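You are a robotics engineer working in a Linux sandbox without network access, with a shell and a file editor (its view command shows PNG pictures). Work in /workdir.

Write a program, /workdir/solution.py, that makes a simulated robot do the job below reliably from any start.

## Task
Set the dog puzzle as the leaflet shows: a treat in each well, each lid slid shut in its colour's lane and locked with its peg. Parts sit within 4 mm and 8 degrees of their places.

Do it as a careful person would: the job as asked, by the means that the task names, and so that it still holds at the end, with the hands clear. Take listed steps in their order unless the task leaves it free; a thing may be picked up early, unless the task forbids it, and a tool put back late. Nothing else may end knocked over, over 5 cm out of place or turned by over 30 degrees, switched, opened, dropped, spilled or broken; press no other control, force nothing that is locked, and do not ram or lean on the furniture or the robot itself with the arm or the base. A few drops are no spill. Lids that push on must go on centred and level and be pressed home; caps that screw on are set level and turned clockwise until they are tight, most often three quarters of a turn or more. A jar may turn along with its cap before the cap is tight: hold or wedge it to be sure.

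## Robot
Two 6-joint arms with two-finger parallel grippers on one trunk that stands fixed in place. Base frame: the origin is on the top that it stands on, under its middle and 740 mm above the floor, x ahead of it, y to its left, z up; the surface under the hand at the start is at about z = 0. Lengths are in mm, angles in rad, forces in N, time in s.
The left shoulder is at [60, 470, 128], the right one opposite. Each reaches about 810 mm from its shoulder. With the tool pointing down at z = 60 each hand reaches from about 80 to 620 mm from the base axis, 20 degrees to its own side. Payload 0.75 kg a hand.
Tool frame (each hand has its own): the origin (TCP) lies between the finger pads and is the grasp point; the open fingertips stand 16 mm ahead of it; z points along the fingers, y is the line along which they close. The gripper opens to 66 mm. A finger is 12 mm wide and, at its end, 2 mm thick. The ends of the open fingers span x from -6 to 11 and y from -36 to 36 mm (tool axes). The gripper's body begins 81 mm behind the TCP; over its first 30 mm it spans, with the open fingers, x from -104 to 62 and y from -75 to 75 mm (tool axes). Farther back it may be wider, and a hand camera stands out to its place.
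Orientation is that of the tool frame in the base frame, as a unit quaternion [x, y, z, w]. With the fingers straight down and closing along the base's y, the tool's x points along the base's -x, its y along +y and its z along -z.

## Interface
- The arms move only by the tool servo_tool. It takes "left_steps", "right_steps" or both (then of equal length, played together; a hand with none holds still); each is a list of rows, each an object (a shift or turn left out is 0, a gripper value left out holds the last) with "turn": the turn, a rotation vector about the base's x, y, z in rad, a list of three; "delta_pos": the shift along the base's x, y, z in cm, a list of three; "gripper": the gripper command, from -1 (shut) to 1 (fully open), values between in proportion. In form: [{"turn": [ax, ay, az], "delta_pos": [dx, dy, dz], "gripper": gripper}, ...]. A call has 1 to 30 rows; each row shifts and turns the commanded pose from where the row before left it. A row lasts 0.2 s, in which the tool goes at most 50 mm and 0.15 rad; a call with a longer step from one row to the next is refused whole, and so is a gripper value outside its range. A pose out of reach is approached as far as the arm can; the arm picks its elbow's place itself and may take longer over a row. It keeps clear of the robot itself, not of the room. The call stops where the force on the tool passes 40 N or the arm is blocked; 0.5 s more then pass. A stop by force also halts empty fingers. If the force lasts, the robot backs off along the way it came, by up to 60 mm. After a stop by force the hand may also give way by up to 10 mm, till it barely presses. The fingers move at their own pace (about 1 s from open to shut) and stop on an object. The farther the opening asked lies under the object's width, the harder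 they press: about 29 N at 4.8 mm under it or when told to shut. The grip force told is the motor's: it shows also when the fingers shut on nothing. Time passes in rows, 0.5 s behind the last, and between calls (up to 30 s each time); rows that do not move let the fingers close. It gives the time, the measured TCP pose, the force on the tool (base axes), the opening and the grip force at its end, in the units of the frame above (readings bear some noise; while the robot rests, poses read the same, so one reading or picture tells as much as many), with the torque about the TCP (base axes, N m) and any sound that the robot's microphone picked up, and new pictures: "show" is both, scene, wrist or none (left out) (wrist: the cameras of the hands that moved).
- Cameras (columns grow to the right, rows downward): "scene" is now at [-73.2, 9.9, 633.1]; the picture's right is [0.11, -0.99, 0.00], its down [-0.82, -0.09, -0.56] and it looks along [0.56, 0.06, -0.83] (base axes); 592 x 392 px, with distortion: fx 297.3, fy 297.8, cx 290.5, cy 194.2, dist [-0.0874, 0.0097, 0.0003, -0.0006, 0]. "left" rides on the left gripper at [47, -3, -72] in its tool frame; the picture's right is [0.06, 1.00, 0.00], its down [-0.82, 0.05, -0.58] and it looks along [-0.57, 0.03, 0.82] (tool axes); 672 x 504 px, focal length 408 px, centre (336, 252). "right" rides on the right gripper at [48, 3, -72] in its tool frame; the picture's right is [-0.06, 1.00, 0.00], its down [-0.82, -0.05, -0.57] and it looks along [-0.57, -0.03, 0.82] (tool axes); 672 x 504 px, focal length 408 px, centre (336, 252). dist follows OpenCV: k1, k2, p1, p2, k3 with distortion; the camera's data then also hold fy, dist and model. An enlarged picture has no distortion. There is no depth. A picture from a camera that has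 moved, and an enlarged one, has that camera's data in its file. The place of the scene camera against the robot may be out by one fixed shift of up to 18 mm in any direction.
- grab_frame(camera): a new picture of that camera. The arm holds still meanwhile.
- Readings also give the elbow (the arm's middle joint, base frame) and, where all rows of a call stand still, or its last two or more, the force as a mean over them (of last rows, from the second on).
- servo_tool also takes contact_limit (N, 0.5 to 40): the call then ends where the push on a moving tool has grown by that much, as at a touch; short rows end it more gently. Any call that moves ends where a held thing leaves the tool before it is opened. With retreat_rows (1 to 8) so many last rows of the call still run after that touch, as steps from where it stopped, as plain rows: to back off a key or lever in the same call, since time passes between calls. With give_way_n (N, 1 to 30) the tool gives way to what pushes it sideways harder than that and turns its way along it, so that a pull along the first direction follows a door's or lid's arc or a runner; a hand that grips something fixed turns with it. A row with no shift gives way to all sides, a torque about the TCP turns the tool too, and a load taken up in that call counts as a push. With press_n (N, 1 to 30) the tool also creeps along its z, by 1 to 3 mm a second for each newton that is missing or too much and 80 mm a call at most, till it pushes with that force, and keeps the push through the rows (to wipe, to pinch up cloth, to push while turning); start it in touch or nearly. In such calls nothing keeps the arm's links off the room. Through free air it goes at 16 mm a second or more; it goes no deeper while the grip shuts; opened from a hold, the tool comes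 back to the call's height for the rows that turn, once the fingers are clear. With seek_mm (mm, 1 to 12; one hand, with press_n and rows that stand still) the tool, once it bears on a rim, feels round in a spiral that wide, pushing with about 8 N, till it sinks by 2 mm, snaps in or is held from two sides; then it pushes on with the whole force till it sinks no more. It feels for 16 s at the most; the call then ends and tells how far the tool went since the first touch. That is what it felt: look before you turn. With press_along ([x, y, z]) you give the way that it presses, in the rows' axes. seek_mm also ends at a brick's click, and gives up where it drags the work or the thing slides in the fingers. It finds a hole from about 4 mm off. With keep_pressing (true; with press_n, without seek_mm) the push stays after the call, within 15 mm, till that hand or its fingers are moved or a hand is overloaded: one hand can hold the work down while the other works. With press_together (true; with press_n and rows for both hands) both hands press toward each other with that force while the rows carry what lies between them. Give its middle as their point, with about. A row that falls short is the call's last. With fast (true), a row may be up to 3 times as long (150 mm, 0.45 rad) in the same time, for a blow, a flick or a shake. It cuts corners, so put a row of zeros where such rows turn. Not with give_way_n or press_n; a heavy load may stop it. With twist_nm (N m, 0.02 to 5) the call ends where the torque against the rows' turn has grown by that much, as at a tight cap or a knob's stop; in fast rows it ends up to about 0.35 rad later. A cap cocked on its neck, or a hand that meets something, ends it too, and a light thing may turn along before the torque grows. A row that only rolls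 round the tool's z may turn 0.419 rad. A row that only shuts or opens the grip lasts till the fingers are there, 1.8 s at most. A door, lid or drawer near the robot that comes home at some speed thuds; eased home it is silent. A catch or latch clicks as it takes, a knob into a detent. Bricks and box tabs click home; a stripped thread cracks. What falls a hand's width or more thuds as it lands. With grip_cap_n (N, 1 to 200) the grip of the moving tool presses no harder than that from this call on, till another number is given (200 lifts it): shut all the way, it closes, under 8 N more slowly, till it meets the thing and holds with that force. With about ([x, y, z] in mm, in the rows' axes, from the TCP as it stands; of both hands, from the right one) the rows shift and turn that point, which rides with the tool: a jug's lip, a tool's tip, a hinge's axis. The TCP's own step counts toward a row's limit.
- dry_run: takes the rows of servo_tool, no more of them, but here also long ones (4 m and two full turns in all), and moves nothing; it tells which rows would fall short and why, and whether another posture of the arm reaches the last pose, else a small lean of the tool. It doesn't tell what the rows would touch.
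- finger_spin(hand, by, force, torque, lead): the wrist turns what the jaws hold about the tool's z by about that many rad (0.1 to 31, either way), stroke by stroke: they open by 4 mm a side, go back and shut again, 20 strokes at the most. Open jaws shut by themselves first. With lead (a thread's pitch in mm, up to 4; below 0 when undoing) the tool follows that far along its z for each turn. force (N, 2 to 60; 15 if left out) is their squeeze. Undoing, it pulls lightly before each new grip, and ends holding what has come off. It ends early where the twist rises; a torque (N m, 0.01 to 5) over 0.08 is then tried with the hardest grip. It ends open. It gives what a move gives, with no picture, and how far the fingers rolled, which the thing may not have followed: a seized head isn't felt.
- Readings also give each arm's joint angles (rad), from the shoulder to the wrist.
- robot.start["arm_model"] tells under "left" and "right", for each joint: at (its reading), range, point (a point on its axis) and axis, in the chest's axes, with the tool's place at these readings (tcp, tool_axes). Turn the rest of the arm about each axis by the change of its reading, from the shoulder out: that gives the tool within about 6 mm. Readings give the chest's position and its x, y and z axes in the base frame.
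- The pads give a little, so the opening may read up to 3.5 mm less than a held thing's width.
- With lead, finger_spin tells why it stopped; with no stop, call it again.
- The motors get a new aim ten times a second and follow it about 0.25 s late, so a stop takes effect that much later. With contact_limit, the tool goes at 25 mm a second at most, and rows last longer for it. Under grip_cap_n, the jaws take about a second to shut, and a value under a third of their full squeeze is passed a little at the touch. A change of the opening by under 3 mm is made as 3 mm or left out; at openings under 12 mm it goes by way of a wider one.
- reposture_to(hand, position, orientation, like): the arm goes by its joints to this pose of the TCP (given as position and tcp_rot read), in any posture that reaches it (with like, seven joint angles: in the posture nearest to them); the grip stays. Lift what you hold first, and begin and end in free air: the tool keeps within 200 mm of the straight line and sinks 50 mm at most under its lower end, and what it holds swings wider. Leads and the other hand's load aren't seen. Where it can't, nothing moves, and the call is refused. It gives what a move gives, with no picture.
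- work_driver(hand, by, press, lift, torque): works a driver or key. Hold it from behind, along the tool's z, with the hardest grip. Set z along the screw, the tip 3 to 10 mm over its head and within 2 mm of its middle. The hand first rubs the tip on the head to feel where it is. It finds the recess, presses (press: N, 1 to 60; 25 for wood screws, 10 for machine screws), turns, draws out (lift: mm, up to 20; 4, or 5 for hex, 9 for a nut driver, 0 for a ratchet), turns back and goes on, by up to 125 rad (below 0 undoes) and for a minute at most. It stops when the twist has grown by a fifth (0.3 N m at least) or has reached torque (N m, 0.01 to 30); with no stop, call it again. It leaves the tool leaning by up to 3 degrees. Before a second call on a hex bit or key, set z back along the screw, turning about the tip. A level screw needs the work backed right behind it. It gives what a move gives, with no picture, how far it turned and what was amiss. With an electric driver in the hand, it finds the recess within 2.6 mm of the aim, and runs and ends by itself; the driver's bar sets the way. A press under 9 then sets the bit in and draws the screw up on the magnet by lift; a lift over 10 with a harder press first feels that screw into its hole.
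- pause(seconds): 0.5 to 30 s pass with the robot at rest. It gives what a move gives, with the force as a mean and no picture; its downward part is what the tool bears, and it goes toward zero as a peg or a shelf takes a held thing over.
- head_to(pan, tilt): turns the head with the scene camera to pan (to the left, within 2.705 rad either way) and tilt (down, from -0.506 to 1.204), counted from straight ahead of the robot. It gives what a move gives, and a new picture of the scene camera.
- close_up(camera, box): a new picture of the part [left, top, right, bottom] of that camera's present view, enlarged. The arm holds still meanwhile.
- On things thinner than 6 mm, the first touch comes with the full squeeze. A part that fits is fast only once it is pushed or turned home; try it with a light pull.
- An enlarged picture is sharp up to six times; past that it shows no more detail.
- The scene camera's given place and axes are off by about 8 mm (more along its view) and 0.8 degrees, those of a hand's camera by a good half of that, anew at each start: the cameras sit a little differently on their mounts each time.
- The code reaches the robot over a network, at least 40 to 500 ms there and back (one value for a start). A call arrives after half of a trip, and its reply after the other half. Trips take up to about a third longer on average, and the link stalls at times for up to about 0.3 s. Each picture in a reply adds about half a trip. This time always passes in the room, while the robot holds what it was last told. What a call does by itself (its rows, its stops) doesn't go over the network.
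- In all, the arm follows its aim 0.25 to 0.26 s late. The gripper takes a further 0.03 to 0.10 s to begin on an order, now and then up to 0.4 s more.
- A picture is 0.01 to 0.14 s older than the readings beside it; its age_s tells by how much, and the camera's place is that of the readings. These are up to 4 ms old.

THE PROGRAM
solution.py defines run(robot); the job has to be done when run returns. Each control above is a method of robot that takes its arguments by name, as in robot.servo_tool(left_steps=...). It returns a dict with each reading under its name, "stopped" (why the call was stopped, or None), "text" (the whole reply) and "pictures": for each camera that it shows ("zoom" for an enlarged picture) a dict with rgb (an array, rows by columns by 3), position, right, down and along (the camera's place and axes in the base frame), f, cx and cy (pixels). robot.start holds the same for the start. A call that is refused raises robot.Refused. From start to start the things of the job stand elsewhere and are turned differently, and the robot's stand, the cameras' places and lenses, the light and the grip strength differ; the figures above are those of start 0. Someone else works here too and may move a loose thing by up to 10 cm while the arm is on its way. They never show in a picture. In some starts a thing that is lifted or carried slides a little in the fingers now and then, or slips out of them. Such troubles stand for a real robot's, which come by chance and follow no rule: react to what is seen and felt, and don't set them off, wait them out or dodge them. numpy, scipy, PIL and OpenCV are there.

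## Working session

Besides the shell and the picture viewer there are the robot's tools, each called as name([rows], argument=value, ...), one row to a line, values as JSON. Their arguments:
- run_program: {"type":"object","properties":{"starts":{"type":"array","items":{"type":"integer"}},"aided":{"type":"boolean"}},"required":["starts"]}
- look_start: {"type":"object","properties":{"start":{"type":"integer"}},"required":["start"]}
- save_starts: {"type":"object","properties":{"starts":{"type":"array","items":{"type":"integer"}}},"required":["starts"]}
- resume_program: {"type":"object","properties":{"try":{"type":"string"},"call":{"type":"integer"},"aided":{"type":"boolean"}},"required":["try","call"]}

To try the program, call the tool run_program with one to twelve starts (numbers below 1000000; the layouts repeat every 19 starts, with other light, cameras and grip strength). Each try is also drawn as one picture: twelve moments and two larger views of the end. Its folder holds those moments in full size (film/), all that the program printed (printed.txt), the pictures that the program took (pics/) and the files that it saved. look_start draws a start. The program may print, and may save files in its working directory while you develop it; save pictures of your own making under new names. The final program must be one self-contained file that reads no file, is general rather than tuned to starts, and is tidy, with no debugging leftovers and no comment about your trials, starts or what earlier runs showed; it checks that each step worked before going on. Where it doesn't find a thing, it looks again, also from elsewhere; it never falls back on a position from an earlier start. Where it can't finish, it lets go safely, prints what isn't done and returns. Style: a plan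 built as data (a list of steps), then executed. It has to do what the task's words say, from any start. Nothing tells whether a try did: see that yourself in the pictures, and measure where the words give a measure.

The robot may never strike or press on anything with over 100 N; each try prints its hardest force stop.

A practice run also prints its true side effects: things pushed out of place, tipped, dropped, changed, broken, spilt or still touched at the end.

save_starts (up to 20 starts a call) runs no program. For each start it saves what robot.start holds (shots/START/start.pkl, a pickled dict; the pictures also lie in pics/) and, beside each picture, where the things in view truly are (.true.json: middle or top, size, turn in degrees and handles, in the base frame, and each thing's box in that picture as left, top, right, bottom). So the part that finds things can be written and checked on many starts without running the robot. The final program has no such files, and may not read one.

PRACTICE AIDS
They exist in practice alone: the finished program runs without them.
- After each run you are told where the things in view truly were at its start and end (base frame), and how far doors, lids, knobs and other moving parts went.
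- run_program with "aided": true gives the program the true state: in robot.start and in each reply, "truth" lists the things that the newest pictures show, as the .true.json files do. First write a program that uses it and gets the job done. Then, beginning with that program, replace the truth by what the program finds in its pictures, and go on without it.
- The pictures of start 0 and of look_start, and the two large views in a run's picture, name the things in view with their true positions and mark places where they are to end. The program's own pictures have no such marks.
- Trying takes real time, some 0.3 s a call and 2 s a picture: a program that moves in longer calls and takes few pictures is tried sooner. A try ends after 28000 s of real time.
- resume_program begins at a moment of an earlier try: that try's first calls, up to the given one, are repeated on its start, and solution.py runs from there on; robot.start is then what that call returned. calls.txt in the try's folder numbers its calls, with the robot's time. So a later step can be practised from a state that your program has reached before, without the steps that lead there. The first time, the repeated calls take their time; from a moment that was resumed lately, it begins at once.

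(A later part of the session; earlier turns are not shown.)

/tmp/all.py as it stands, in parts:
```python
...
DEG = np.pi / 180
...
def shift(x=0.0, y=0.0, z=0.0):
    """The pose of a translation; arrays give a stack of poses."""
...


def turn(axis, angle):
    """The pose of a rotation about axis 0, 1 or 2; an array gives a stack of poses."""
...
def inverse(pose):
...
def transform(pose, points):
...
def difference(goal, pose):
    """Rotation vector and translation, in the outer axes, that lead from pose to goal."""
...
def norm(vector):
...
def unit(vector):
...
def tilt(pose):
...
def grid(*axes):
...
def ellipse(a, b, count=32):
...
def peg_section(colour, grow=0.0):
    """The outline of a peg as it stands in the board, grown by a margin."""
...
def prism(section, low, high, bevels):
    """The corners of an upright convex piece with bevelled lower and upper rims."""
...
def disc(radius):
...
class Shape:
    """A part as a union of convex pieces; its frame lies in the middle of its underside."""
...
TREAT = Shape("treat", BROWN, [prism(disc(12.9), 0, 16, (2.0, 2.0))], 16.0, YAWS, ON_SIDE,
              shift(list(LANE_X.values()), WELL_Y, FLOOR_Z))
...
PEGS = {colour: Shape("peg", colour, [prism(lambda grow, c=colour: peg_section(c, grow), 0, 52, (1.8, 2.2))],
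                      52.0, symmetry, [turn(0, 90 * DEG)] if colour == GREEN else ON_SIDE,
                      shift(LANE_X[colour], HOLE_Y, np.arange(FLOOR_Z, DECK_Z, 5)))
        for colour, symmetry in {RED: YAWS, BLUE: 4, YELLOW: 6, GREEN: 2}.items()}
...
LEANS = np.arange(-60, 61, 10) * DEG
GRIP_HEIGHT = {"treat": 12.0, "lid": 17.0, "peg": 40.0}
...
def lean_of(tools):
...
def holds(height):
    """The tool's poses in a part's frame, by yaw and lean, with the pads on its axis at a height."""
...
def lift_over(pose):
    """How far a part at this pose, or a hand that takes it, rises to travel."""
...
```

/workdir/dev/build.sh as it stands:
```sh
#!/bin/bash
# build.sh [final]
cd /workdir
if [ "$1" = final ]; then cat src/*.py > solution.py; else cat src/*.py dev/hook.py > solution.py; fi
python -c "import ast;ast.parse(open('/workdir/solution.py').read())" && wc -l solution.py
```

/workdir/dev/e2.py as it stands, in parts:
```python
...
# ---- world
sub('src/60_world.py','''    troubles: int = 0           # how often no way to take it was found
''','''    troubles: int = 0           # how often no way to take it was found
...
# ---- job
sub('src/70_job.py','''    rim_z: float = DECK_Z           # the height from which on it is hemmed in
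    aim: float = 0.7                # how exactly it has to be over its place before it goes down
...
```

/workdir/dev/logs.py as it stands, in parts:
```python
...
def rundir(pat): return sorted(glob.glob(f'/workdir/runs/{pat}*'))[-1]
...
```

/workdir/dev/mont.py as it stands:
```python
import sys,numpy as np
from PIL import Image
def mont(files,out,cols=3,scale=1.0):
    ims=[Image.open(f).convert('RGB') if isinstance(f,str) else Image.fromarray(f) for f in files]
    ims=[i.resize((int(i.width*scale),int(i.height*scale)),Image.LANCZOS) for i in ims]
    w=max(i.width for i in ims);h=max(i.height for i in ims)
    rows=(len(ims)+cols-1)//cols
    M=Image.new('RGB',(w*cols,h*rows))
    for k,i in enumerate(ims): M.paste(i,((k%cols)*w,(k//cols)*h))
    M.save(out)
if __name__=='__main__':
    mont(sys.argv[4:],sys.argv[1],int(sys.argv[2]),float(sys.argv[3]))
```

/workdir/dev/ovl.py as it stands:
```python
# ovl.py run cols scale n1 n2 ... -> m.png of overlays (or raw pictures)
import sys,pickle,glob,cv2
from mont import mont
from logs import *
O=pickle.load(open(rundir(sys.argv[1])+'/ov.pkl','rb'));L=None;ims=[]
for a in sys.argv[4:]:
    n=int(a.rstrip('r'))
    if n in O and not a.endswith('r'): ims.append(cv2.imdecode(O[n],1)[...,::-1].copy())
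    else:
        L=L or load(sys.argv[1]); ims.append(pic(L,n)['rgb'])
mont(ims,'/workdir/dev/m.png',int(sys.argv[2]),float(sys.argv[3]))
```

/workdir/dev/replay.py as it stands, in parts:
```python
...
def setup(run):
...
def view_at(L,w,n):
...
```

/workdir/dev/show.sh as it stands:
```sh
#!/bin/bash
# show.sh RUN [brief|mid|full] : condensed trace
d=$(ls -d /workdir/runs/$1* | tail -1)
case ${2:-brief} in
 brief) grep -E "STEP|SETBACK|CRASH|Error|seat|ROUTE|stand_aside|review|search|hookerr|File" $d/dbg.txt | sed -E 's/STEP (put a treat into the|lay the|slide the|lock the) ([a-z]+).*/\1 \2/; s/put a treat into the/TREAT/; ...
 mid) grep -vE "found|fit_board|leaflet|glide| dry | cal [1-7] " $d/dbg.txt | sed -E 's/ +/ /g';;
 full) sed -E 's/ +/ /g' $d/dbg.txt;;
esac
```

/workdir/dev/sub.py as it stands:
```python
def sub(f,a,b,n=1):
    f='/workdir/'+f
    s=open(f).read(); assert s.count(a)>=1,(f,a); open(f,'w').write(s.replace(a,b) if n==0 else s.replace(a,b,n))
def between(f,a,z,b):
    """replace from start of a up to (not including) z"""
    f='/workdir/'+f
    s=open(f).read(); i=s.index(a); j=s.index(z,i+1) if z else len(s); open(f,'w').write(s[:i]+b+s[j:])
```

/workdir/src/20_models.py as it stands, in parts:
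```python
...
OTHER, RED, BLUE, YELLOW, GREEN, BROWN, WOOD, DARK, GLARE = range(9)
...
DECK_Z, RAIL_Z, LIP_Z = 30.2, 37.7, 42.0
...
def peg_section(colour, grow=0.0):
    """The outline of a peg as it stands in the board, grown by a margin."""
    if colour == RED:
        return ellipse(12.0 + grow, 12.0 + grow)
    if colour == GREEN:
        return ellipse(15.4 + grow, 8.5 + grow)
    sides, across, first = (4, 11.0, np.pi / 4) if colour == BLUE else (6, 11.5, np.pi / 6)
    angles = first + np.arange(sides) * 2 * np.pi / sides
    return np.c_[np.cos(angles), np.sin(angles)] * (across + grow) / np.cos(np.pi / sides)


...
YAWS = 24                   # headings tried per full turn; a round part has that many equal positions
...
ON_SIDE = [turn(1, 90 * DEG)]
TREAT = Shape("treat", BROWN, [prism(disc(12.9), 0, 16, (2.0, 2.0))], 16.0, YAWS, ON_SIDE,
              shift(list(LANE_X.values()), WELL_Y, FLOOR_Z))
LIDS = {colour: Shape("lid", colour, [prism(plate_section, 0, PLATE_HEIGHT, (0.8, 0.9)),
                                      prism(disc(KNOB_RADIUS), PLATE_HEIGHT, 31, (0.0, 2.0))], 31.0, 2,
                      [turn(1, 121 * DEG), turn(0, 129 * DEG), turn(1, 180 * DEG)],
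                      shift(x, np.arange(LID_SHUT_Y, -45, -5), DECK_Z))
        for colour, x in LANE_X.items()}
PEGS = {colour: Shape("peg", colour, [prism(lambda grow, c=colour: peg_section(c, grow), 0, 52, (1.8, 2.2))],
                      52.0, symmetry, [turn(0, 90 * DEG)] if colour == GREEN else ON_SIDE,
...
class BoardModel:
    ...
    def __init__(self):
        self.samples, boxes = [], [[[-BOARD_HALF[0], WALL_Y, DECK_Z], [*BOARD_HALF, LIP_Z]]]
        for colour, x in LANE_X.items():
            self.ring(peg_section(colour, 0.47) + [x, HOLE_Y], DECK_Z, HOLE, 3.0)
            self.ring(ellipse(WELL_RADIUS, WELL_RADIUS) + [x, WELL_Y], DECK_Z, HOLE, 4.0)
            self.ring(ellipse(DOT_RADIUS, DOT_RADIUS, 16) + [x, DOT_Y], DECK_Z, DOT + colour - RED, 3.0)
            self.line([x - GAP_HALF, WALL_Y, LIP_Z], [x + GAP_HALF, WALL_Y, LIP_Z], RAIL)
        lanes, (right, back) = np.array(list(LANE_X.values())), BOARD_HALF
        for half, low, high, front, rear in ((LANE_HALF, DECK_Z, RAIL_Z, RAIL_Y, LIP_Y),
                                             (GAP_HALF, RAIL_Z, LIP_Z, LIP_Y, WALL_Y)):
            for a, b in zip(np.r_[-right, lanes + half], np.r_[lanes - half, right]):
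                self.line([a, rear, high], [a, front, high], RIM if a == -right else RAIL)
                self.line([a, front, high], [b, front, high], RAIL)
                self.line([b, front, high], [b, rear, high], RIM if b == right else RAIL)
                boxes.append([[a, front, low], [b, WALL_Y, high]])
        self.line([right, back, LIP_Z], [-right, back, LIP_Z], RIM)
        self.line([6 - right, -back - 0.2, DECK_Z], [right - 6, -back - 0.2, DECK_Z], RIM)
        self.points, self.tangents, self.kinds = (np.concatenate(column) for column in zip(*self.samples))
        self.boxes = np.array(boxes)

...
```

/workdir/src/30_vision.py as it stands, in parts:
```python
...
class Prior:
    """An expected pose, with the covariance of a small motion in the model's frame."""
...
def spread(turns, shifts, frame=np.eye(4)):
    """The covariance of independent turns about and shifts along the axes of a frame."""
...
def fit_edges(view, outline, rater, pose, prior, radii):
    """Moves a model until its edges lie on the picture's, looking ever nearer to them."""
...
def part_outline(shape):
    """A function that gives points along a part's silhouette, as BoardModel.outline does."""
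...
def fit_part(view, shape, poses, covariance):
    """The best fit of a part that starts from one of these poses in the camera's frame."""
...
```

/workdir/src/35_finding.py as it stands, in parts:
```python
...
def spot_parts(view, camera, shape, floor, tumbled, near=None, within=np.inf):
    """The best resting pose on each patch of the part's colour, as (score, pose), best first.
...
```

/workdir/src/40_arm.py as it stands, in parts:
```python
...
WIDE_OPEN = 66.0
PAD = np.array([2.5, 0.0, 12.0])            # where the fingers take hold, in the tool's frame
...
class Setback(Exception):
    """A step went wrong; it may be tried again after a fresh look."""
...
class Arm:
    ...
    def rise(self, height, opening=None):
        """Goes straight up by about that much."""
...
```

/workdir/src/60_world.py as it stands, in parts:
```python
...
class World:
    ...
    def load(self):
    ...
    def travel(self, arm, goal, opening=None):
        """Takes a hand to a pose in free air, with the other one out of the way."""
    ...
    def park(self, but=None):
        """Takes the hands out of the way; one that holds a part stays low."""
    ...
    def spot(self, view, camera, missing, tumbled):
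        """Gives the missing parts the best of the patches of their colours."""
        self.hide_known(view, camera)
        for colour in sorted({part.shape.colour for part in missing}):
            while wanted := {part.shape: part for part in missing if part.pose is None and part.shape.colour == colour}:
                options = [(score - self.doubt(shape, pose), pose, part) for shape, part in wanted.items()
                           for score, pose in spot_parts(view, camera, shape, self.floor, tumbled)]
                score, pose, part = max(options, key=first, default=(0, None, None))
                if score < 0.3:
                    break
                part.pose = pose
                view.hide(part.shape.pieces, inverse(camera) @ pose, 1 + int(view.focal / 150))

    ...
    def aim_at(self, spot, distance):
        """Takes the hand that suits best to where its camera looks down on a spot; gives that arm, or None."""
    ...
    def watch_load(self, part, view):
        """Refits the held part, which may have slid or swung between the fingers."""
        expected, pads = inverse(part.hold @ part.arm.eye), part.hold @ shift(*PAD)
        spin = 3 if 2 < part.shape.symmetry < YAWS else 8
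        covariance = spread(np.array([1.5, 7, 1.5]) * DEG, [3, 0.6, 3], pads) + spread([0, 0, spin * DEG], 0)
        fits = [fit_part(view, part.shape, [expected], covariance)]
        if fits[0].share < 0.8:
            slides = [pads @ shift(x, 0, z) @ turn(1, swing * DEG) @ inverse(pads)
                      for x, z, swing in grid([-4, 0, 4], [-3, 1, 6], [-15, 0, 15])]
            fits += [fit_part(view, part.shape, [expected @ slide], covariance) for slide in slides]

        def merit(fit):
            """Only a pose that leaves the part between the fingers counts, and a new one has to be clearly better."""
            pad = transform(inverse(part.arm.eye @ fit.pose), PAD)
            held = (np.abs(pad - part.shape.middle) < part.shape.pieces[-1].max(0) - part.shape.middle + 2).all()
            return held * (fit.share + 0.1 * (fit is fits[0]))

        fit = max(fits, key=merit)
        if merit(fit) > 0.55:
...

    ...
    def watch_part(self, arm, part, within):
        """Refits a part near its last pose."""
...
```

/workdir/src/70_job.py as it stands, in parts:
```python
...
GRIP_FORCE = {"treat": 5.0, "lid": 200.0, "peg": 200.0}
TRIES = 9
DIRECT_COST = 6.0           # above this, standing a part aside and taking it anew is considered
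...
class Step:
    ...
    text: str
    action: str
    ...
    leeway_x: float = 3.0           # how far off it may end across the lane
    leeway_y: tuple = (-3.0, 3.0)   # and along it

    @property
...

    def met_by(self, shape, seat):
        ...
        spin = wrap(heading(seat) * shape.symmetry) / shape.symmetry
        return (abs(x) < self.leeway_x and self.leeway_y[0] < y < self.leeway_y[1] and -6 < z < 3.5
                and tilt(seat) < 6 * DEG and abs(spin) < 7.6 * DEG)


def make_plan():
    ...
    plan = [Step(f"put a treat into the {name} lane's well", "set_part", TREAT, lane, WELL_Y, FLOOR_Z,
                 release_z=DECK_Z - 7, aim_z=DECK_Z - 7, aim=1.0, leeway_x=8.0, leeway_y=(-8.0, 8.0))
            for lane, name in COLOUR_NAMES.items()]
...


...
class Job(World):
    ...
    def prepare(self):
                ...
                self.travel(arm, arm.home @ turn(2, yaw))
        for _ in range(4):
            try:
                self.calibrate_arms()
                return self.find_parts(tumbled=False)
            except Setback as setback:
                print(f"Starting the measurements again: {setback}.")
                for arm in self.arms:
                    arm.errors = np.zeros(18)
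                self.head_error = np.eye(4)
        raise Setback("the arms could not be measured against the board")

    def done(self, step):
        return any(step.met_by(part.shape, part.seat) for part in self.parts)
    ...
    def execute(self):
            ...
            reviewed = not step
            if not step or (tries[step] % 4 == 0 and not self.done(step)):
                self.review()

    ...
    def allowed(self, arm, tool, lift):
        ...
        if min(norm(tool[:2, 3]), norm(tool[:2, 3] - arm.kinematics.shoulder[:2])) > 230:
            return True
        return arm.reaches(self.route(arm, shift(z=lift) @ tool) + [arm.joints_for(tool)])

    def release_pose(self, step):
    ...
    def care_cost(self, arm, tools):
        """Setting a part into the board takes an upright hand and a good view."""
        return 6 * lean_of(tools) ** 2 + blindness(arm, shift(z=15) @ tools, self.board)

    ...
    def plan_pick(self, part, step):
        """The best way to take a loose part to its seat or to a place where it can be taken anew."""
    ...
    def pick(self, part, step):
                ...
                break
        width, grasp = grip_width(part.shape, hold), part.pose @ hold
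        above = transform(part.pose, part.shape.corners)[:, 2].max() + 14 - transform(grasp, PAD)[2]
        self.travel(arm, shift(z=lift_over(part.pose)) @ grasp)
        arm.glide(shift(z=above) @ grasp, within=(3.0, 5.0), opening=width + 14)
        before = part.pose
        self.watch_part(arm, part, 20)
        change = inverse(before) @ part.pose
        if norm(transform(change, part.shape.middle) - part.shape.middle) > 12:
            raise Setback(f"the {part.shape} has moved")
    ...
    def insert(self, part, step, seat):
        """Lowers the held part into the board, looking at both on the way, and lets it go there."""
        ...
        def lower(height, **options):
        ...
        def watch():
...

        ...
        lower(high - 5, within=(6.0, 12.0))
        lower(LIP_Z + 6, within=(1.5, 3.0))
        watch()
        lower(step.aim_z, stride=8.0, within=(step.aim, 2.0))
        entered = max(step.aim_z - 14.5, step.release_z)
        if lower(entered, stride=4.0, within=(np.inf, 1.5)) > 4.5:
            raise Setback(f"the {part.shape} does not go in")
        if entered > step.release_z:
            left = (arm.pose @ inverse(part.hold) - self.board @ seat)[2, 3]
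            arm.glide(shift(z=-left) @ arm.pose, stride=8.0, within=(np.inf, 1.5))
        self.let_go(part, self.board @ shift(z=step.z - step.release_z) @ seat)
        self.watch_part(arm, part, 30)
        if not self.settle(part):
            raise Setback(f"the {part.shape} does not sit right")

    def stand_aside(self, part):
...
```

```bash
cd /workdir; dev/show.sh 012_start13 full | grep -v -E ' dry |found|fit_board' | awk '($1>=373 && $1<=412) || ($1>=618 && $1<=656)' | cut -c1-300; python dev/ovl.py 012_start0 4 0.6 528 533 448 526 569 852 995 877; cp dev/m.png dev/m2.png; python dev/ovl.py 012_start13 4 0.6 57 403 400r 666; python dev/mont.py dev/m3.png 1 1.0 dev/m2.png dev/m.png
```

```text
 373 594 load 103/103 pad (-0.2 0.8 16.0) lean -0.8 side 0.1 (152.6 314.1 83.1) h64.4 t1.1 err(2.6 0.1 0.1)0.4
 373 594 stand_aside
 376 609 load 102/103 pad (-0.2 0.9 16.0) lean -0.7 side -0.1 (188.1 68.5 79.2) h-119.3 t2.5 err(4.1 0.5 1.2)0.7
 380 615 glide (1.9 -8.5 -69.2) (0.0 0.0 -44.6 2.8) (0.4 -1.2 -20.7 3.2) (0.0 0.6 -7.0 3.3) (0.4 0.2 -0.3 2.8) z10 F(2 -1 3)
 384 619 glide (0.4 0.2 -12.3) (0.6 -0.7 -6.6 3.3) (-0.7 0.5 -2.6 7.2) (-0.7 0.8 -2.1 9.1) (-0.5 1.1 -1.9 10.0) z-2 F(-0 2 10)
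 385 621 grip 27.6 -> 27.3 0.1
 388 625 STEP lay the green lid into its lane
 401 625 plan left lean -40 span 491
 403 630 part 0/0 None
 403 630 SETBACK set_part the green lid is not where it was
 403 630 recover
 407 640 scene board (326.5 -98.3 0.0) h8.6 t0.0 err(6.5 0.7 0.0)0.6
 408 642 leaflet (660 -123)
 408 642 STEP lay the green lid into its lane
 409 642 plan right lean -10 span 523
 411 650 part 113/123 112/123 (191.1 62.3 1.6) h59.3 t0.1 err(5.1 0.3 1.6)0.3
 412 650 plan right lean -10 span 523
 618 964 load 109/111 pad (0.4 -0.1 38.6) lean -8.6 side -0.6 (191.2 61.8 78.2) h74.9 t1.2 err(5.2 -0.2 1.2)-0.1
 618 964 insert
 620 968 load 110/111 pad (0.2 -0.1 38.8) lean -9.1 side -0.5 (433.4 -76.8 74.1) h9.4 t0.7 err(5.4 2.2 1.1)0.4
 620 968 board 83/107 0/0 53/137 (326.2 -97.5 -0.3) h8.5 t0.0 err(6.2 1.5 -0.3)0.5
 621 969 glide (4.2 -5.1 0.5) (0.3 -1.4 0.3 0.2) z75 F(-4 -5 0)
 623 972 glide (0.3 -1.4 -26.7) (1.6 3.1 -6.8 2.9) (-0.5 0.3 -1.3 3.7) z48 F(2 1 4)
 624 972 load 105/111 pad (0.5 -0.1 38.6) lean -8.8 side -0.8 (438.0 -82.1 49.2) h8.6 t0.7 err(6.0 1.9 1.2)0.6
 624 972 board 74/94 0/0 49/121 (326.2 -97.3 -0.3) h8.5 t0.0 err(6.2 1.7 -0.3)0.5
 628 977 glide (-0.4 0.4 -14.8) (-0.9 0.1 -6.9 3.0) (1.6 0.9 2.5 2.3) (1.9 2.6 2.3 -1.7) (-0.5 0.5 1.7 -1.4) z34 F(-8 -7 -1)
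 633 983 glide (-0.5 0.5 -12.8) (-1.2 -2.6 -12.6 1.8) (-0.9 -0.2 -9.3 1.8) (-0.8 -0.2 -9.2 8.5) (-0.7 -0.6 -9.0 11.6) z20 F(-3 -3 1)
 633 983 SETBACK insert the green peg does not go in
 633 983 recover
 634 984 grip 0.0 -> 16.1 23.1
 638 992 scene board (326.5 -98.4 0.0) h8.6 t0.0 err(6.5 0.6 0.0)0.6
 638 992 STEP lock the green lid with its peg
 638 992 insert
 640 998 load 108/110 pad (0.3 -0.1 38.7) lean -8.8 side 0.1 (437.1 -82.1 72.4) h8.1 t1.3 err(5.1 0.9 1.4)0.1
 640 998 board 80/102 0/0 43/124 (326.1 -97.6 -0.1) h8.5 t0.0 err(6.1 1.4 -0.1)0.5
 640 998 glide (0.4 0.1 2.4) z75 F(-10 -11 -3)
 642 1000 glide (0.4 0.1 -24.6) (1.0 2.7 -2.7 1.4) (1.2 0.6 -2.5 1.2) z48 F(1 -0 1)
 643 1000 load 99/110 pad (0.2 -0.0 38.7) lean -8.9 side -0.2 (436.3 -82.5 50.3) h8.9 t1.0 err(5.3 1.5 1.3)0.9
 643 1000 board 74/94 0/0 54/120 (326.7 -97.7 -0.4) h8.6 t0.0 err(6.7 1.3 -0.4)0.6
 646 1005 glide (1.8 0.5 -16.0) (-1.5 -1.6 -13.1 3.0) (0.6 0.3 -4.5 2.8) (0.0 -0.1 -0.3 2.9) z34 F(3 1 3)
 650 1010 glide (0.0 -0.1 -14.8) (-0.4 -0.1 -11.0 2.8) (0.1 0.2 -8.5 2.9) (0.7 0.4 -2.6 2.4) (0.0 -0.3 0.9 3.8) z20 F(1 2 4)
 652 1012 glide (0.0 0.0 -8.3) (0.6 -0.1 -2.0 3.2) (0.4 0.0 0.2 5.5) z49 F(-2 -3 6)
 653 1014 grip 23.1 -> 23.1 0.1
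 656 1017 board 72/82 0/0 46/204 (325.9 -97.1 -0.7) h8.3 t0.0 err(5.9 1.9 -0.7)0.3
 656 1017 part 103/103 seat (111.6 -1.6 11.5) h-0.1 t0.2 true(111.9 -1.6 10.0)
 656 1017 review
```

View /workdir/dev/m3.png

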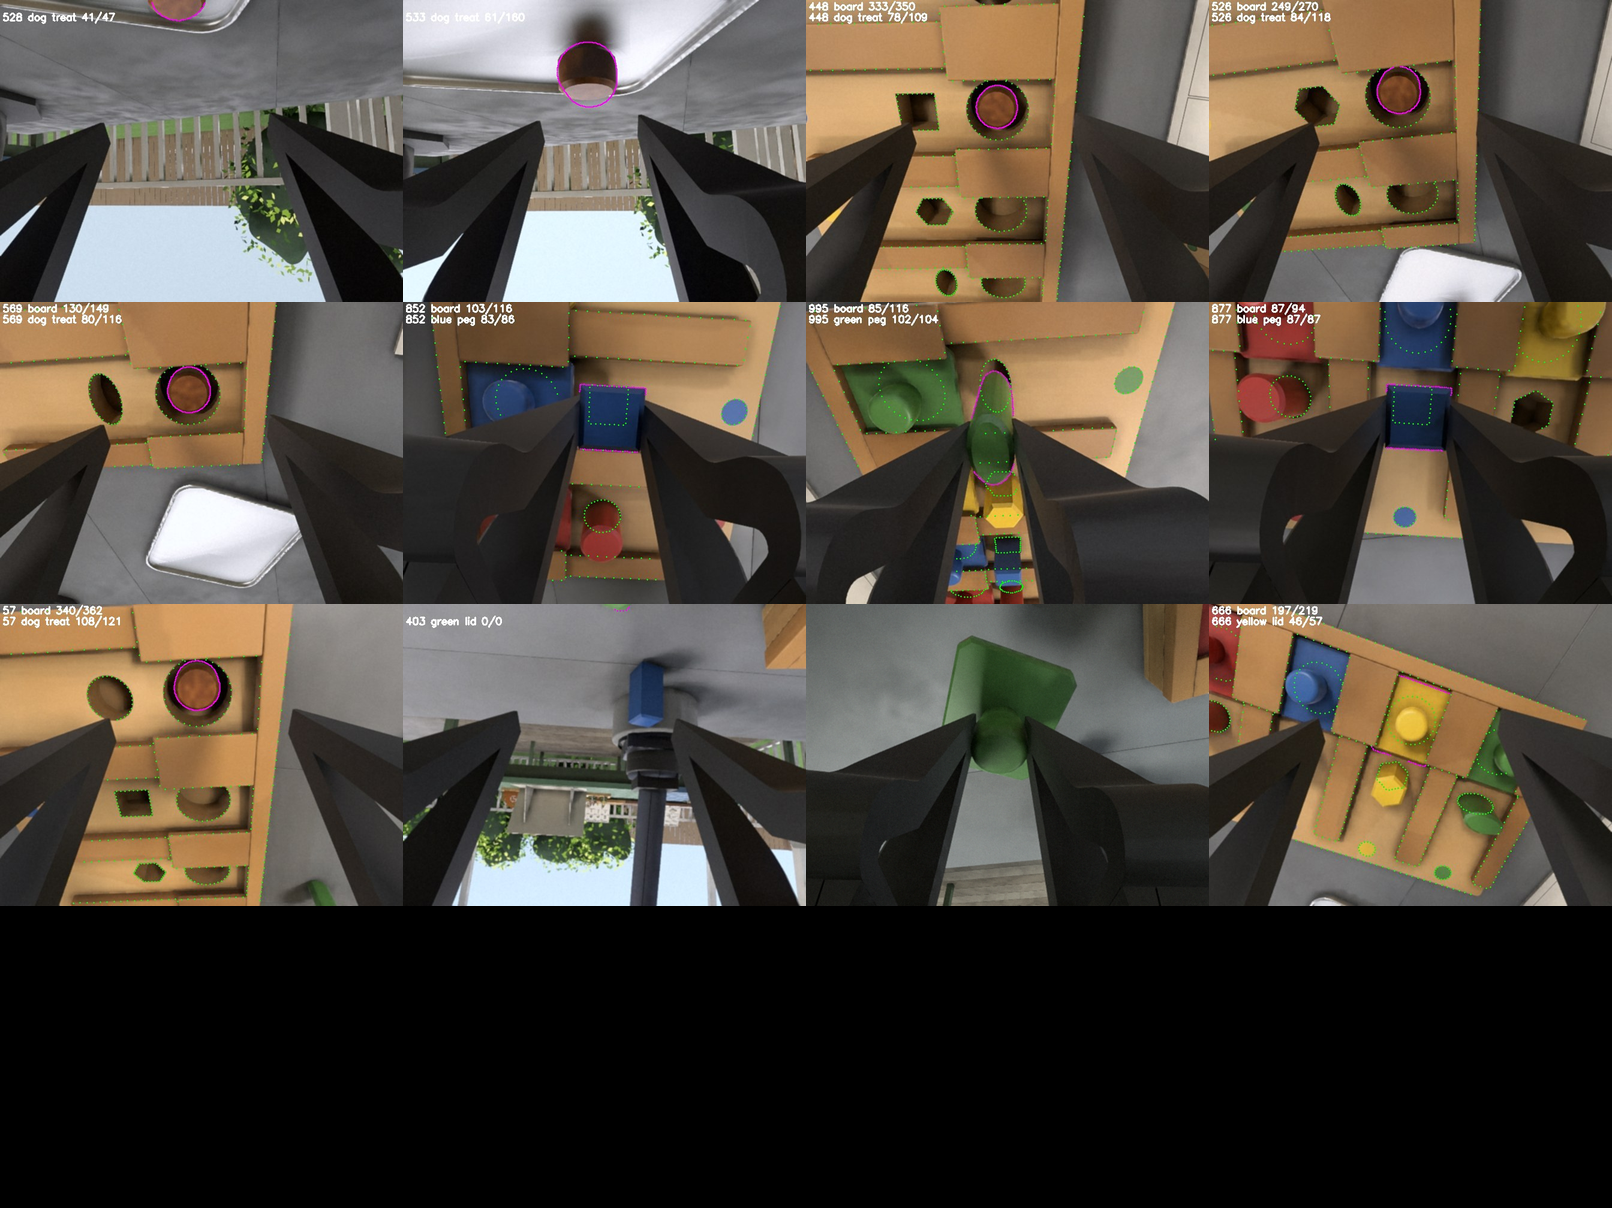

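```bash
cd /workdir/dev; cat > t8.py <<'E'
# refine part dimensions from seated views
import sys,pickle
from replay import *
SH={str(s):s for s in [TREAT,*PEGS.values()]}
D={}
for run in ('011','012_start0','012_start13'):
    L,w=setup(run); C=pickle.load(open(rundir(run)+'/cases.pkl','rb')); seen=set()
    for c in C:
        if c['board'] is None or c['shape'] not in SH or c['n'] in seen or c['matched']<0.58*c['expected'] or c['expected']<45 or (run=='011' and c['n']>660): continue
        seat=inverse(c['board'])@c['pose']
        if abs(seat[2,3]-11)>3 or tilt(seat)>.1: continue
        seen.add(c['n']); arm,v=view_at(L,w,c['n']); v.hidden=cv2.imdecode(c['hidden'],0); v.board=c['board']
        D.setdefault(c['shape'],[]).append((v,seat))
def test(name,pieces):
    s=SH[name]; s2=Shape(s.kind,s.colour,pieces,s.height,s.symmetry,s.tumbles,s.seats); R=[]
    for v,seat in D[name]:
        p=v.board@shift(*seat[:2,3],10)@turn(2,0)
        cov=spread([0.005,0.005,0.03],[1.5,1.5,0.2] )
        f=fit_edges(v,part_outline(s2),part_rater,p,Prior(p,cov),(4,3,2,2))
        g=fit_edges(v,part_outline(s2),part_rater,f.pose,Prior(p,spread([0.01,0.01,0.03],[1.5,1.5,5])),(3,2,2))
        R.append((f.share,(inverse(v.board)@g.pose)[2,3]))
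    R=np.array(R); return '%.3f z%.1f±%.1f'%(R[:,0].mean(),R[:,1].mean(),R[:,1].std())
for name,s in SH.items():
    print(name,len(D[name]))
    for b in (1.0,1.5,2.0,2.5):
        print('  bevel',b,[test(name,[prism((lambda grow:peg_section(s.colour,grow+g)) if s.kind=='peg' else disc(12.9+g),0,s.height,(b,b))]) for g in (-0.1,0,0.1,0.2,0.3)])
E
python t8.py
```

```text
dog treat 13
  bevel 1.0 ['0.783 z12.0±0.3', '0.850 z10.9±0.3', '0.853 z9.9±0.3', '0.830 z8.8±0.4', '0.749 z7.8±0.4']
  bevel 1.5 ['0.688 z12.6±0.3', '0.841 z11.6±0.3', '0.849 z10.5±0.3', '0.851 z9.4±0.3', '0.840 z8.4±0.4']
  bevel 2.0 ['0.580 z13.3±0.4', '0.756 z12.3±0.4', '0.853 z11.2±0.3', '0.849 z10.1±0.3', '0.854 z9.1±0.4']
  bevel 2.5 ['0.573 z13.0±2.0', '0.646 z12.9±0.5', '0.817 z11.9±0.4', '0.848 z10.8±0.4', '0.854 z9.8±0.4']
red peg 6
  bevel 1.0 ['0.925 z10.8±0.2', '0.920 z9.8±0.4', '0.929 z8.8±0.5', '0.797 z7.8±0.6', '0.704 z6.8±0.7']
  bevel 1.5 ['0.916 z11.3±0.2', '0.923 z10.2±0.4', '0.932 z9.3±0.5', '0.884 z8.2±0.6', '0.748 z7.2±0.7']
  bevel 2.0 ['0.859 z11.7±0.3', '0.925 z10.7±0.3', '0.926 z9.7±0.5', '0.928 z8.7±0.6', '0.812 z7.7±0.7']
  bevel 2.5 ['0.782 z12.2±0.2', '0.911 z11.2±0.3', '0.927 z10.2±0.5', '0.934 z9.2±0.6', '0.889 z8.2±0.7']
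blue peg 6
  bevel 1.0 ['0.967 z10.3±0.5', '0.955 z9.2±0.6', '0.888 z8.1±0.7', '0.754 z7.0±0.9', '0.661 z6.1±1.0']
  bevel 1.5 ['0.969 z10.8±0.6', '0.967 z9.7±0.6', '0.951 z8.5±0.7', '0.809 z7.5±0.8', '0.679 z6.6±1.0']
  bevel 2.0 ['0.971 z11.2±0.6', '0.970 z10.1±0.5', '0.949 z9.0±0.7', '0.869 z8.0±0.9', '0.731 z6.9±1.0']
  bevel 2.5 ['0.961 z11.7±0.6', '0.972 z10.6±0.6', '0.967 z9.5±0.7', '0.941 z8.4±0.9', '0.782 z7.4±1.1']
yellow peg 6
  bevel 1.0 ['0.915 z10.9±0.3', '0.912 z9.9±0.4', '0.910 z8.9±0.5', '0.796 z7.8±0.5', '0.715 z6.8±0.7']
  bevel 1.5 ['0.901 z11.4±0.3', '0.921 z10.4±0.4', '0.912 z9.3±0.5', '0.853 z8.3±0.5', '0.744 z7.3±0.7']
  bevel 2.0 ['0.884 z11.9±0.3', '0.921 z10.9±0.4', '0.918 z9.8±0.5', '0.917 z8.8±0.5', '0.791 z7.7±0.6']
  bevel 2.5 ['0.819 z12.4±0.3', '0.913 z11.3±0.4', '0.922 z10.3±0.4', '0.912 z9.2±0.5', '0.849 z8.2±0.6']
green peg 6
  bevel 1.0 ['0.940 z11.9±0.9', '0.974 z10.8±0.9', '0.970 z9.8±0.9', '0.922 z8.7±0.8', '0.847 z7.6±0.8']
  bevel 1.5 ['0.904 z12.4±0.9', '0.977 z11.3±0.8', '0.970 z10.2±0.8', '0.952 z9.1±0.8', '0.873 z8.1±0.8']
  bevel 2.0 ['0.849 z12.8±0.9', '0.966 z11.7±0.9', '0.972 z10.7±0.8', '0.966 z9.6±0.8', '0.912 z8.5±0.7']
  bevel 2.5 ['0.829 z13.3±0.9', '0.930 z12.2±0.9', '0.974 z11.1±0.8', '0.963 z10.1±0.7', '0.949 z9.0±0.8']
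```

```bash
cd /workdir/dev; sed -i '/^for name,s in SH.items():/,$d' t8.py; cat >> t8.py <<'E'
for n in (16,32):
  for a in (15.4,15.55,15.7,15.85):
    print(n,a,[test('green peg',[prism(lambda g:ellipse(a+g,b+g,n),0,52,(1.8,1.8))]) for b in (8.4,8.5,8.6,8.7,8.8)])
E
python t8.py
```

```text
16 15.4 ['0.795 z12.9±1.1', '0.913 z12.3±1.0', '0.945 z11.7±0.8', '0.955 z11.1±1.0', '0.943 z10.5±1.2']
16 15.55 ['0.830 z12.4±1.4', '0.920 z11.7±1.1', '0.958 z11.1±1.0', '0.965 z10.6±0.9', '0.945 z9.9±0.9']
16 15.7 ['0.815 z11.9±1.7', '0.925 z11.2±1.4', '0.967 z10.5±1.2', '0.965 z10.0±0.9', '0.945 z9.4±0.9']
16 15.85 ['0.811 z11.3±2.0', '0.877 z10.7±1.8', '0.926 z10.0±1.5', '0.933 z9.4±1.2', '0.919 z8.9±0.9']
32 15.4 ['0.893 z12.3±1.1', '0.966 z11.5±0.9', '0.977 z10.9±0.7', '0.963 z10.2±0.9', '0.937 z9.6±1.2']
32 15.55 ['0.928 z11.8±1.5', '0.961 z11.0±1.2', '0.972 z10.3±0.9', '0.957 z9.6±0.7', '0.935 z9.0±0.8']
32 15.7 ['0.929 z11.2±1.8', '0.960 z10.5±1.5', '0.952 z9.8±1.2', '0.929 z9.1±1.0', '0.892 z8.4±0.8']
32 15.85 ['0.893 z10.7±2.1', '0.923 z10.0±1.8', '0.920 z9.3±1.6', '0.914 z8.6±1.4', '0.867 z7.9±1.1']
```

```bash
cd /workdir/dev; cat > e3.py <<'E'
from sub import *
m='src/20_models.py'
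sub(m,'ellipse(12.0 + grow, 12.0 + grow)','ellipse(12.05 + grow, 12.05 + grow)')
sub(m,'ellipse(15.4 + grow, 8.5 + grow)','ellipse(15.5 + grow, 8.65 + grow)')
sub(m,'(6, 11.5, np.pi / 6)','(6, 11.55, np.pi / 6)')
sub(m,'sides, across, first =','sides, across, start =')
sub(m,'angles = first +','angles = start +')
sub(m,'prism(disc(12.9), 0, 16, (2.0, 2.0))','prism(disc(13.0), 0, 16, (1.2, 1.2))')
sub(m,'(1.8, 2.2)','(1.8, 1.8)')
sub(m,'peg_section(colour, 0.47)','peg_section(colour, 0.42)')
w='src/60_world.py'
sub(w,'spot_parts(view, camera, shape, self.floor, tumbled)]','spot_parts(view, camera, shape, self.floor, tumbled and shape is not TREAT)]')
between(w,'        spin = 3 if 2','        def merit(','''        spin = 3 if 2 < part.shape.symmetry < YAWS else 8
        firm = spread(np.array([0.7, 1.2, 0.7]) * DEG, [1, 0.4, 1], pads) + spread([0, 0, 2 * DEG], 0)
        loose = spread(np.array([1.5, 7, 1.5]) * DEG, [3, 0.6, 3], pads) + spread([0, 0, spin * DEG], 0)
        fits = [fit_part(view, part.shape, [expected], covariance) for covariance in (firm, loose)]
        if max(fit.share for fit in fits) < 0.8:
            slides = [pads @ shift(x, 0, z) @ turn(1, swing * DEG) @ inverse(pads)
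                      for x, z, swing in grid([-4, 0, 4], [-3, 1, 6], [-15, 0, 15])]
            fits += [fit_part(view, part.shape, [expected @ slide], loose) for slide in slides]

''')
sub(w,'fit.share + 0.1 * (fit is fits[0])','fit.share + 0.05 * (fit is fits[0]) + 0.05 * any(fit is near for near in fits[:2])')
j='src/70_job.py'
sub(j,'''    leeway_y: tuple = (-3.0, 3.0)   # and along it
''','''    leeway_y: tuple = (-3.5, 3.5)   # and along it
    leeway_tilt: float = 6 * DEG
''')
sub(j,'tilt(seat) < 6 * DEG','tilt(seat) < self.leeway_tilt')
sub(j,'-6 < z < 3.5','-6 < z < 4')
sub(j,'leeway_y=(-8.0, 8.0))','leeway_y=(-8.0, 8.0),\n                 leeway_tilt=15 * DEG)')
sub(j,'''            return True
        return arm.reaches''','''            return True
        self.park(but=arm)
        return arm.reaches''')
sub(j,'''        """Setting a part into the board takes an upright hand and a good view."""
        return 6 * lean_of(tools) ** 2 +''','''        """Setting a part into the board takes an upright hand, a good view of the board and one of the part's side."""
        end_on = np.exp(-(np.arccos(-(tools[..., :3, :3] @ unit(PAD - arm.eye[:3, 3]))[..., 2]) / (17 * DEG)) ** 2)
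        return 6 * lean_of(tools) ** 2 + 1.5 * end_on +''')
between(j,'''        for _ in range(4):
            looker''','        width, grasp = grip_width','''        for _ in range(4):
            hover, middle = shift(z=lift_over(part.pose)) @ part.pose @ hold, transform(part.pose, part.shape.middle)
            ahead = transform(inverse(hover @ arm.eye), middle)
            looker = self.aim_at(middle, 200) if ahead[1] < -0.5 * ahead[2] else None
            if not looker:
                self.travel(arm, hover, WIDE_OPEN)
            self.watch_part(looker or arm, part, 45 if part.shape is TREAT else 130)
            hoverer, (arm, hold) = arm, self.plan_pick(part, step)
            change = difference(shift(z=lift_over(part.pose)) @ part.pose @ hold, hover)
            if looker or (arm is hoverer and norm(change[:3]) < 25 * DEG and norm(change[3:]) < 30):
                break
''')
sub(j,'''        self.travel(arm, shift(z=lift_over(part.pose)) @ grasp)
''','''        self.travel(arm, shift(z=lift_over(part.pose)) @ grasp, WIDE_OPEN)
''')
sub(j,"- part.shape.middle) > 12:","- part.shape.middle) > 16:")
sub(j,"self.watch_part(arm, part, 20)","self.watch_part(arm, part, 25)")
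between(j,'        lower(LIP_Z + 6, within=(1.5, 3.0))','        if entered > step.release_z:','''        entered = max(step.aim_z - 14.5, step.release_z)
        for _ in range(3):
            lower(LIP_Z + 6, within=(1.5, 3.0))
            watch()
            lower(step.aim_z, stride=8.0, within=(step.aim, 2.0))
            if lower(entered, stride=4.0, within=(np.inf, 1.5)) < 4.5:
                break
            arm.rise(LIP_Z + 16 - (arm.pose @ inverse(part.hold))[2, 3])
        else:
            raise Setback(f"the {part.shape} does not go in")
''')
sub(j,'TRIES = 9','TRIES = 14')
sub(j,'tries[step] % 4 == 0','tries[step] % 5 == 0')
E
python e3.py; cd ..; dev/build.sh; python - <<'E'
import sys; sys.path.insert(0,'dev')
from replay import *
L,w=setup('012_start0'); arm=w.arms[1]
for sh in (TREAT,LIDS[RED],PEGS[RED]):
    H=holds(GRIP_HEIGHT[sh.kind])[0]
    print(sh,[round(float(a[1]/a[2]),2) for a in (transform(inverse(shift(z=80)@h@arm.eye),sh.middle) for h in H)])
print(LEANS/DEG,[round(float(np.arctan2(h[2,0],-h[2,2])/DEG)) for h in H])
E
```

```text
1947 solution.py
dog treat [0.17, 0.09, 0.01, -0.07, -0.16, -0.24, -0.33, -0.42, -0.51, -0.62, -0.73, -0.86, -1.0]
red lid [0.17, 0.09, 0.01, -0.07, -0.15, -0.24, -0.32, -0.41, -0.5, -0.61, -0.71, -0.83, -0.97]
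red peg [0.18, 0.1, 0.01, -0.07, -0.16, -0.25, -0.34, -0.44, -0.55, -0.66, -0.79, -0.94, -1.12]
[-60. -50. -40. -30. -20. -10.   0.  10.  20.  30.  40.  50.  60.] [60, 50, 40, 30, 20, 10, 0, -10, -20, -30, -40, -50, -60]
```

run_program(starts=[1,2,4,5], aided=true)

```text
start 1: the program ran to its end; ended at 1008 s after 621 calls; force stops 0; side effects: none; picture: runs/013_start1/film.png
truly, at the start (base frame, mm): dog puzzle board middle [325.0, 127.0, 21.0], turned -89.0 degrees; dog treat middle [333.0, -144.0, 12.0], turned -59.0 degrees; red sliding lid middle [207.0, 349.0, 16.0], turned 61.0 degrees; round peg middle [148.0, -213.0, 26.0], turned 40.0 degrees; dog treat middle [364.0, -196.0, 12.0], turned -59.0 degrees; blue sliding lid middle [384.0, 376.0, 16.0], turned -124.0 degrees; square peg middle [311.0, 399.0, 26.0], turned 78.0 degrees; dog treat middle [385.0, -113.0, 12.0], turned -59.0 degrees; yellow sliding lid middle [133.0, 172.0, 16.0], turned 20.0 degrees; six-sided peg middle [436.0, -288.0, 26.0], turned 102.0 degrees; dog treat middle [415.0, -165.0, 12.0], turned -59.0 degrees; green sliding lid middle [439.0, 488.0, 16.0], turned -81.0 degrees; oval peg middle [217.0, 528.0, 26.0], turned 107.0 degrees; leaflet middle [569.0, 204.0, 133.0], turned -96.0 degrees; treat dish middle [374.0, -155.0, 4.0], turned -59.0 degrees
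truly, at the end (base frame, mm): dog puzzle board middle [325.0, 127.0, 21.0], turned -89.0 degrees; red sliding lid middle [372.0, 241.0, 46.0], turned -89.0 degrees; round peg middle [321.0, 240.0, 36.0], turned -108.0 degrees; blue sliding lid middle [374.0, 166.0, 46.0], turned 91.0 degrees; square peg middle [322.0, 165.0, 36.0], turned 92.0 degrees; yellow sliding lid middle [376.0, 90.0, 46.0], turned -89.0 degrees; six-sided peg middle [325.0, 90.0, 36.0], turned -88.0 degrees; green sliding lid middle [378.0, 15.0, 46.0], turned -89.0 degrees; oval peg middle [327.0, 15.0, 36.0], turned -89.0 degrees; leaflet middle [569.0, 204.0, 133.0], turned -96.0 degrees; treat dish middle [374.0, -155.0, 4.0], turned -59.0 degrees
The puzzle is set.

start 2: the program ran to its end; ended at 1142 s after 647 calls; force stops 0; side effects: none; picture: runs/013_start2/film.png
truly, at the start (base frame, mm): dog puzzle board middle [251.0, -2.0, 21.0], turned -15.0 degrees; dog treat middle [377.0, -257.0, 12.0], turned -97.0 degrees; red sliding lid middle [303.0, 280.0, 16.0], turned -100.0 degrees; round peg middle [160.0, -174.0, 26.0], turned 167.0 degrees; dog treat middle [370.0, -317.0, 12.0], turned -97.0 degrees; blue sliding lid middle [568.0, 229.0, 16.0], turned -64.0 degrees; square peg middle [334.0, 350.0, 26.0], turned -115.0 degrees; dog treat middle [437.0, -264.0, 12.0], turned -97.0 degrees; yellow sliding lid middle [137.0, 274.0, 16.0], turned -4.0 degrees; six-sided peg middle [298.0, -176.0, 26.0], turned -93.0 degrees; dog treat middle [430.0, -324.0, 12.0], turned -97.0 degrees; green sliding lid middle [375.0, 186.0, 16.0], turned 24.0 degrees; oval peg middle [444.0, 243.0, 26.0], turned -144.0 degrees; treat dish middle [403.0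, -291.0, 4.0], turned -97.0 degrees; leaflet middle [637.0, -56.0, 133.0], turned -100.0 degrees
truly, at the end (base frame, mm): dog puzzle board middle [269.0, 111.0, 21.0], turned -2.0 degrees; red sliding lid middle [158.0, 162.0, 46.0], turned 179.0 degrees; round peg middle [156.0, 114.0, 36.0], turned 76.0 degrees; blue sliding lid middle [232.0, 162.0, 46.0], turned -2.0 degrees; square peg middle [231.0, 111.0, 36.0], turned -92.0 degrees; yellow sliding lid middle [308.0, 160.0, 46.0], turned -2.0 degrees; six-sided peg middle [306.0, 109.0, 36.0], turned 178.0 degrees; green sliding lid middle [383.0, 158.0, 46.0], turned -2.0 degrees; oval peg middle [381.0, 107.0, 36.0], turned 178.0 degrees; treat dish middle [403.0, -291.0, 4.0], turned -97.0 degrees
While trying to lay the yellow lid into its lane: the yellow lid is not where it was.
The puzzle is set.

start 4: the program ran to its end; ended at 1573 s after 790 calls; force stops 3, the hardest at 40 N; side effects: none; picture: runs/013_start4/film.png
truly, at the start (base frame, mm): dog puzzle board middle [354.0, 22.0, 21.0], turned -15.0 degrees; dog treat middle [285.0, -238.0, 12.0], turned -86.0 degrees; red sliding lid middle [412.0, 428.0, 16.0], turned -179.0 degrees; round peg middle [439.0, -208.0, 26.0], turned -114.0 degrees; dog treat middle [290.0, -298.0, 12.0], turned -86.0 degrees; blue sliding lid middle [322.0, 263.0, 16.0], turned -164.0 degrees; square peg middle [242.0, 414.0, 26.0], turned 80.0 degrees; dog treat middle [345.0, -233.0, 12.0], turned -86.0 degrees; yellow sliding lid middle [302.0, 397.0, 16.0], turned -5.0 degrees; six-sided peg middle [47.0, -108.0, 26.0], turned -42.0 degrees; dog treat middle [349.0, -293.0, 12.0], turned -86.0 degrees; green sliding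 lid middle [487.0, 266.0, 16.0], turned 137.0 degrees; oval peg middle [258.0, 242.0, 26.0], turned -169.0 degrees; treat dish middle [317.0, -266.0, 4.0], turned -86.0 degrees; leaflet middle [660.0, 152.0, 133.0], turned -91.0 degrees
truly, at the end (base frame, mm): dog puzzle board middle [217.0, -56.0, 21.0], turned -38.0 degrees; red sliding lid middle [157.0, 52.0, 46.0], turned 142.0 degrees; round peg middle [126.0, 11.0, 36.0], turned -94.0 degrees; blue sliding lid middle [217.0, 6.0, 46.0], turned 142.0 degrees; square peg middle [185.0, -34.0, 36.0], turned -128.0 degrees; yellow sliding lid middle [276.0, -39.0, 46.0], turned -38.0 degrees; six-sided peg middle [245.0, -81.0, 36.0], turned -37.0 degrees; green sliding lid middle [335.0, -85.0, 46.0], turned -38.0 degrees; oval peg middle [305.0, -126.0, 36.0], turned -38.0 degrees; treat dish middle [314.0, -290.0, 4.0], turned -81.0 degrees
While trying to put a treat into the blue lane's well: the dog treat does not sit right.
While trying to lock the red lid with its peg: the red peg does not sit right.
While trying to lock the yellow lid with its peg: the yellow peg does not sit right.
While trying to lay the yellow lid into its lane: the left arm stopped: stopped in row 11 (left hand): the arm was blocked; the commanded pose is now the measured one.
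While looking again: the left arm stopped: stopped in row 5 (left hand): the force on the tool passed its limit at 40 N (the readings are from after the stop); the commanded pose is now the measured one.
While looking again: the left arm stopped: stopped in row 5 (left hand): the force on the tool passed its limit at 40 N (the readings are from after the stop); the commanded pose is now the measured one.
While looking again: the left arm stopped: stopped in row 6 (left hand): the force on the tool passed its limit at 40 N (the readings are from after the stop); the commanded pose is now the measured one.
While trying to lay the yellow lid into its lane: the left arm stopped: stopped in row 8 (left hand): the held thing left the tool; the commanded pose is now the measured one.
The puzzle is set.

start 5: the program ran to its end; ended at 2301 s after 1292 calls; force stops 0; side effects: none; picture: runs/013_start5/film.png
truly, at the start (base frame, mm): dog puzzle board middle [244.0, -10.0, 21.0], turned -90.0 degrees; dog treat middle [329.0, -245.0, 12.0], turned -116.0 degrees; red sliding lid middle [152.0, 361.0, 16.0], turned -171.0 degrees; round peg middle [383.0, -108.0, 26.0], turned 158.0 degrees; dog treat middle [303.0, -299.0, 12.0], turned -116.0 degrees; blue sliding lid middle [-65.0, 173.0, 16.0], turned 6.0 degrees; square peg middle [157.0, 191.0, 26.0], turned -110.0 degrees; dog treat middle [383.0, -272.0, 12.0], turned -116.0 degrees; yellow sliding lid middle [262.0, 261.0, 16.0], turned -33.0 degrees; six-sided peg middle [97.0, -43.0, 26.0], turned -79.0 degrees; dog treat middle [357.0, -326.0, 12.0], turned -116.0 degrees; green sliding lid middle [55.0, 94.0, 16.0], turned 66.0 degrees; oval peg middle [414.0, 149.0, 26.0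], turned 157.0 degrees; leaflet middle [554.0, -101.0, 133.0], turned -91.0 degrees; treat dish middle [343.0, -285.0, 4.0], turned -116.0 degrees
truly, at the end (base frame, mm): dog puzzle board middle [244.0, -10.0, 21.0], turned -90.0 degrees; dog treat middle [292.0, 105.0, 18.0], turned 44.0 degrees; red sliding lid middle [151.0, 361.0, 16.0], turned -171.0 degrees; round peg middle [383.0, -108.0, 26.0], turned 158.0 degrees; dog treat middle [290.0, 23.0, 18.0], turned -55.0 degrees; blue sliding lid middle [-41.0, 119.0, 16.0], turned 4.0 degrees; square peg middle [126.0, 202.0, 11.0], turned -110.0 degrees; dog treat middle [292.0, -49.0, 18.0], turned 63.0 degrees; yellow sliding lid middle [224.0, -47.0, 46.0], turned -90.0 degrees; six-sided peg middle [97.0, -43.0, 26.0], turned -79.0 degrees; dog treat middle [292.0, -125.0, 18.0], turned 62.0 degrees; green sliding lid middle [55.0, 94.0, 16.0], turned 66.0 degrees; oval peg middle [414.0, 149.0, 26.0], turned 157.0 degrees
 line 1569, in check
    self.inspect(part)
    ~~~~~~~~~~~~^^^^^^
  File "solution.py", line 1317, in inspect
    self.watch_part(arm, part, 100 if part.shape.kind == "lid" else 40)
    ~~~~~~~~~~~~~~~^^^^^^^^^^^^^^^^^^^^^^^^^^^^^^^^^^^^^^^^^^^^^^^^^^^^
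  File "solution.py", line 1418, in watch_part
    if not self.locate(arm, part, last, within):
           ~~~~~~~~~~~^^^^^^^^^^^^^^^^^^^^^^^^^
  File "solution.py", line 1888, in w
    r = f(*a, **k); return r
  File "solution.py", line 1399, in locate
    self.watch_board(arm, view, transform(inverse(self.board), near))
    ~~~~~~~~~~~~~~~~^^^^^^^^^^^^^^^^^^^^^^^^^^^^^^^^^^^^^^^^^^^^^^^^^
  File "solution.py", line 1888, in w
    r = f(*a, **k); return r
  File "solution.py", line 1368, in watch_board
    raise Setback("the board is not where it was")
<run_path>.Setback: the board is not where it was

During handling of the above exception, another exception occurred:

Traceback (most recent call last):
  File "solution.py", line 1940, in run
    _run(_Logged(robot))
    ~~~~^^^^^^^^^^^^^^^^
  File "solution.py", line 1838, in run
    action()
    ~~~~~~^^
  File "solution.py", line 1527, in execute
    self.attempt(step.text, getattr(self, step.action), step)
    ~~~~~~~~~~~~^^^^^^^^^^^^^^^^^^^^^^^^^^^^^^^^^^^^^^^^^^^^^
  File "solution.py", line 1541, in attempt
    self.recover()
    ~~~~~~~~~~~~^^
  File "solution.py", line 1888, in w
    r = f(*a, **k); return r
  File "solution.py", line 1556, in recover
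    self.find_parts(tumbled=True)
    ~~~~~~~~~~~~~~~^^^^^^^^^^^^^^
  File "solution.py", line 1888, in w
    r = f(*a, **k); return r
  File "solution.py", line 1278, in find_parts
    self.spot(*self.scene(head_pose), missing, tumbled)
               ~~~~~~~~~~^^^^^^^^^^^
  File "solution.py", line 1212, in scene
    self.park()
    ~~~~~~~~~^^
  File "solution.py", line 1207, in park
    arm.follow(arm.route(self.route(arm, home)))
    ~~~~~~~~~~^^^^^^^^^^^^^^^^^^^^^^^^^^^^^^^^^^
  File "solution.py", line 869, in follow
    self.play(path, opening)
    ~~~~~~~~~^^^^^^^^^^^^^^^
  File "solution.py", line 839, in play
    self.reply = self.robot.servo_tool(**{f"{self.side}_steps": rows[start:start + 30]}, **options)
                 ~~~~~~~~~~~~~~~~~~~~~^^^^^^^^^^^^^^^^^^^^^^^^^^^^^^^^^^^^^^^^^^^^^^^^^^^^^^^^^^^^^
  File "solution.py", line 1862, in call
    if _S['t'] > 2300: raise RuntimeError('dev time cap')
                       ^^^^^^^^^^^^^^^^^^^^^^^^^^^^^^^^^^
RuntimeError: dev time cap
```

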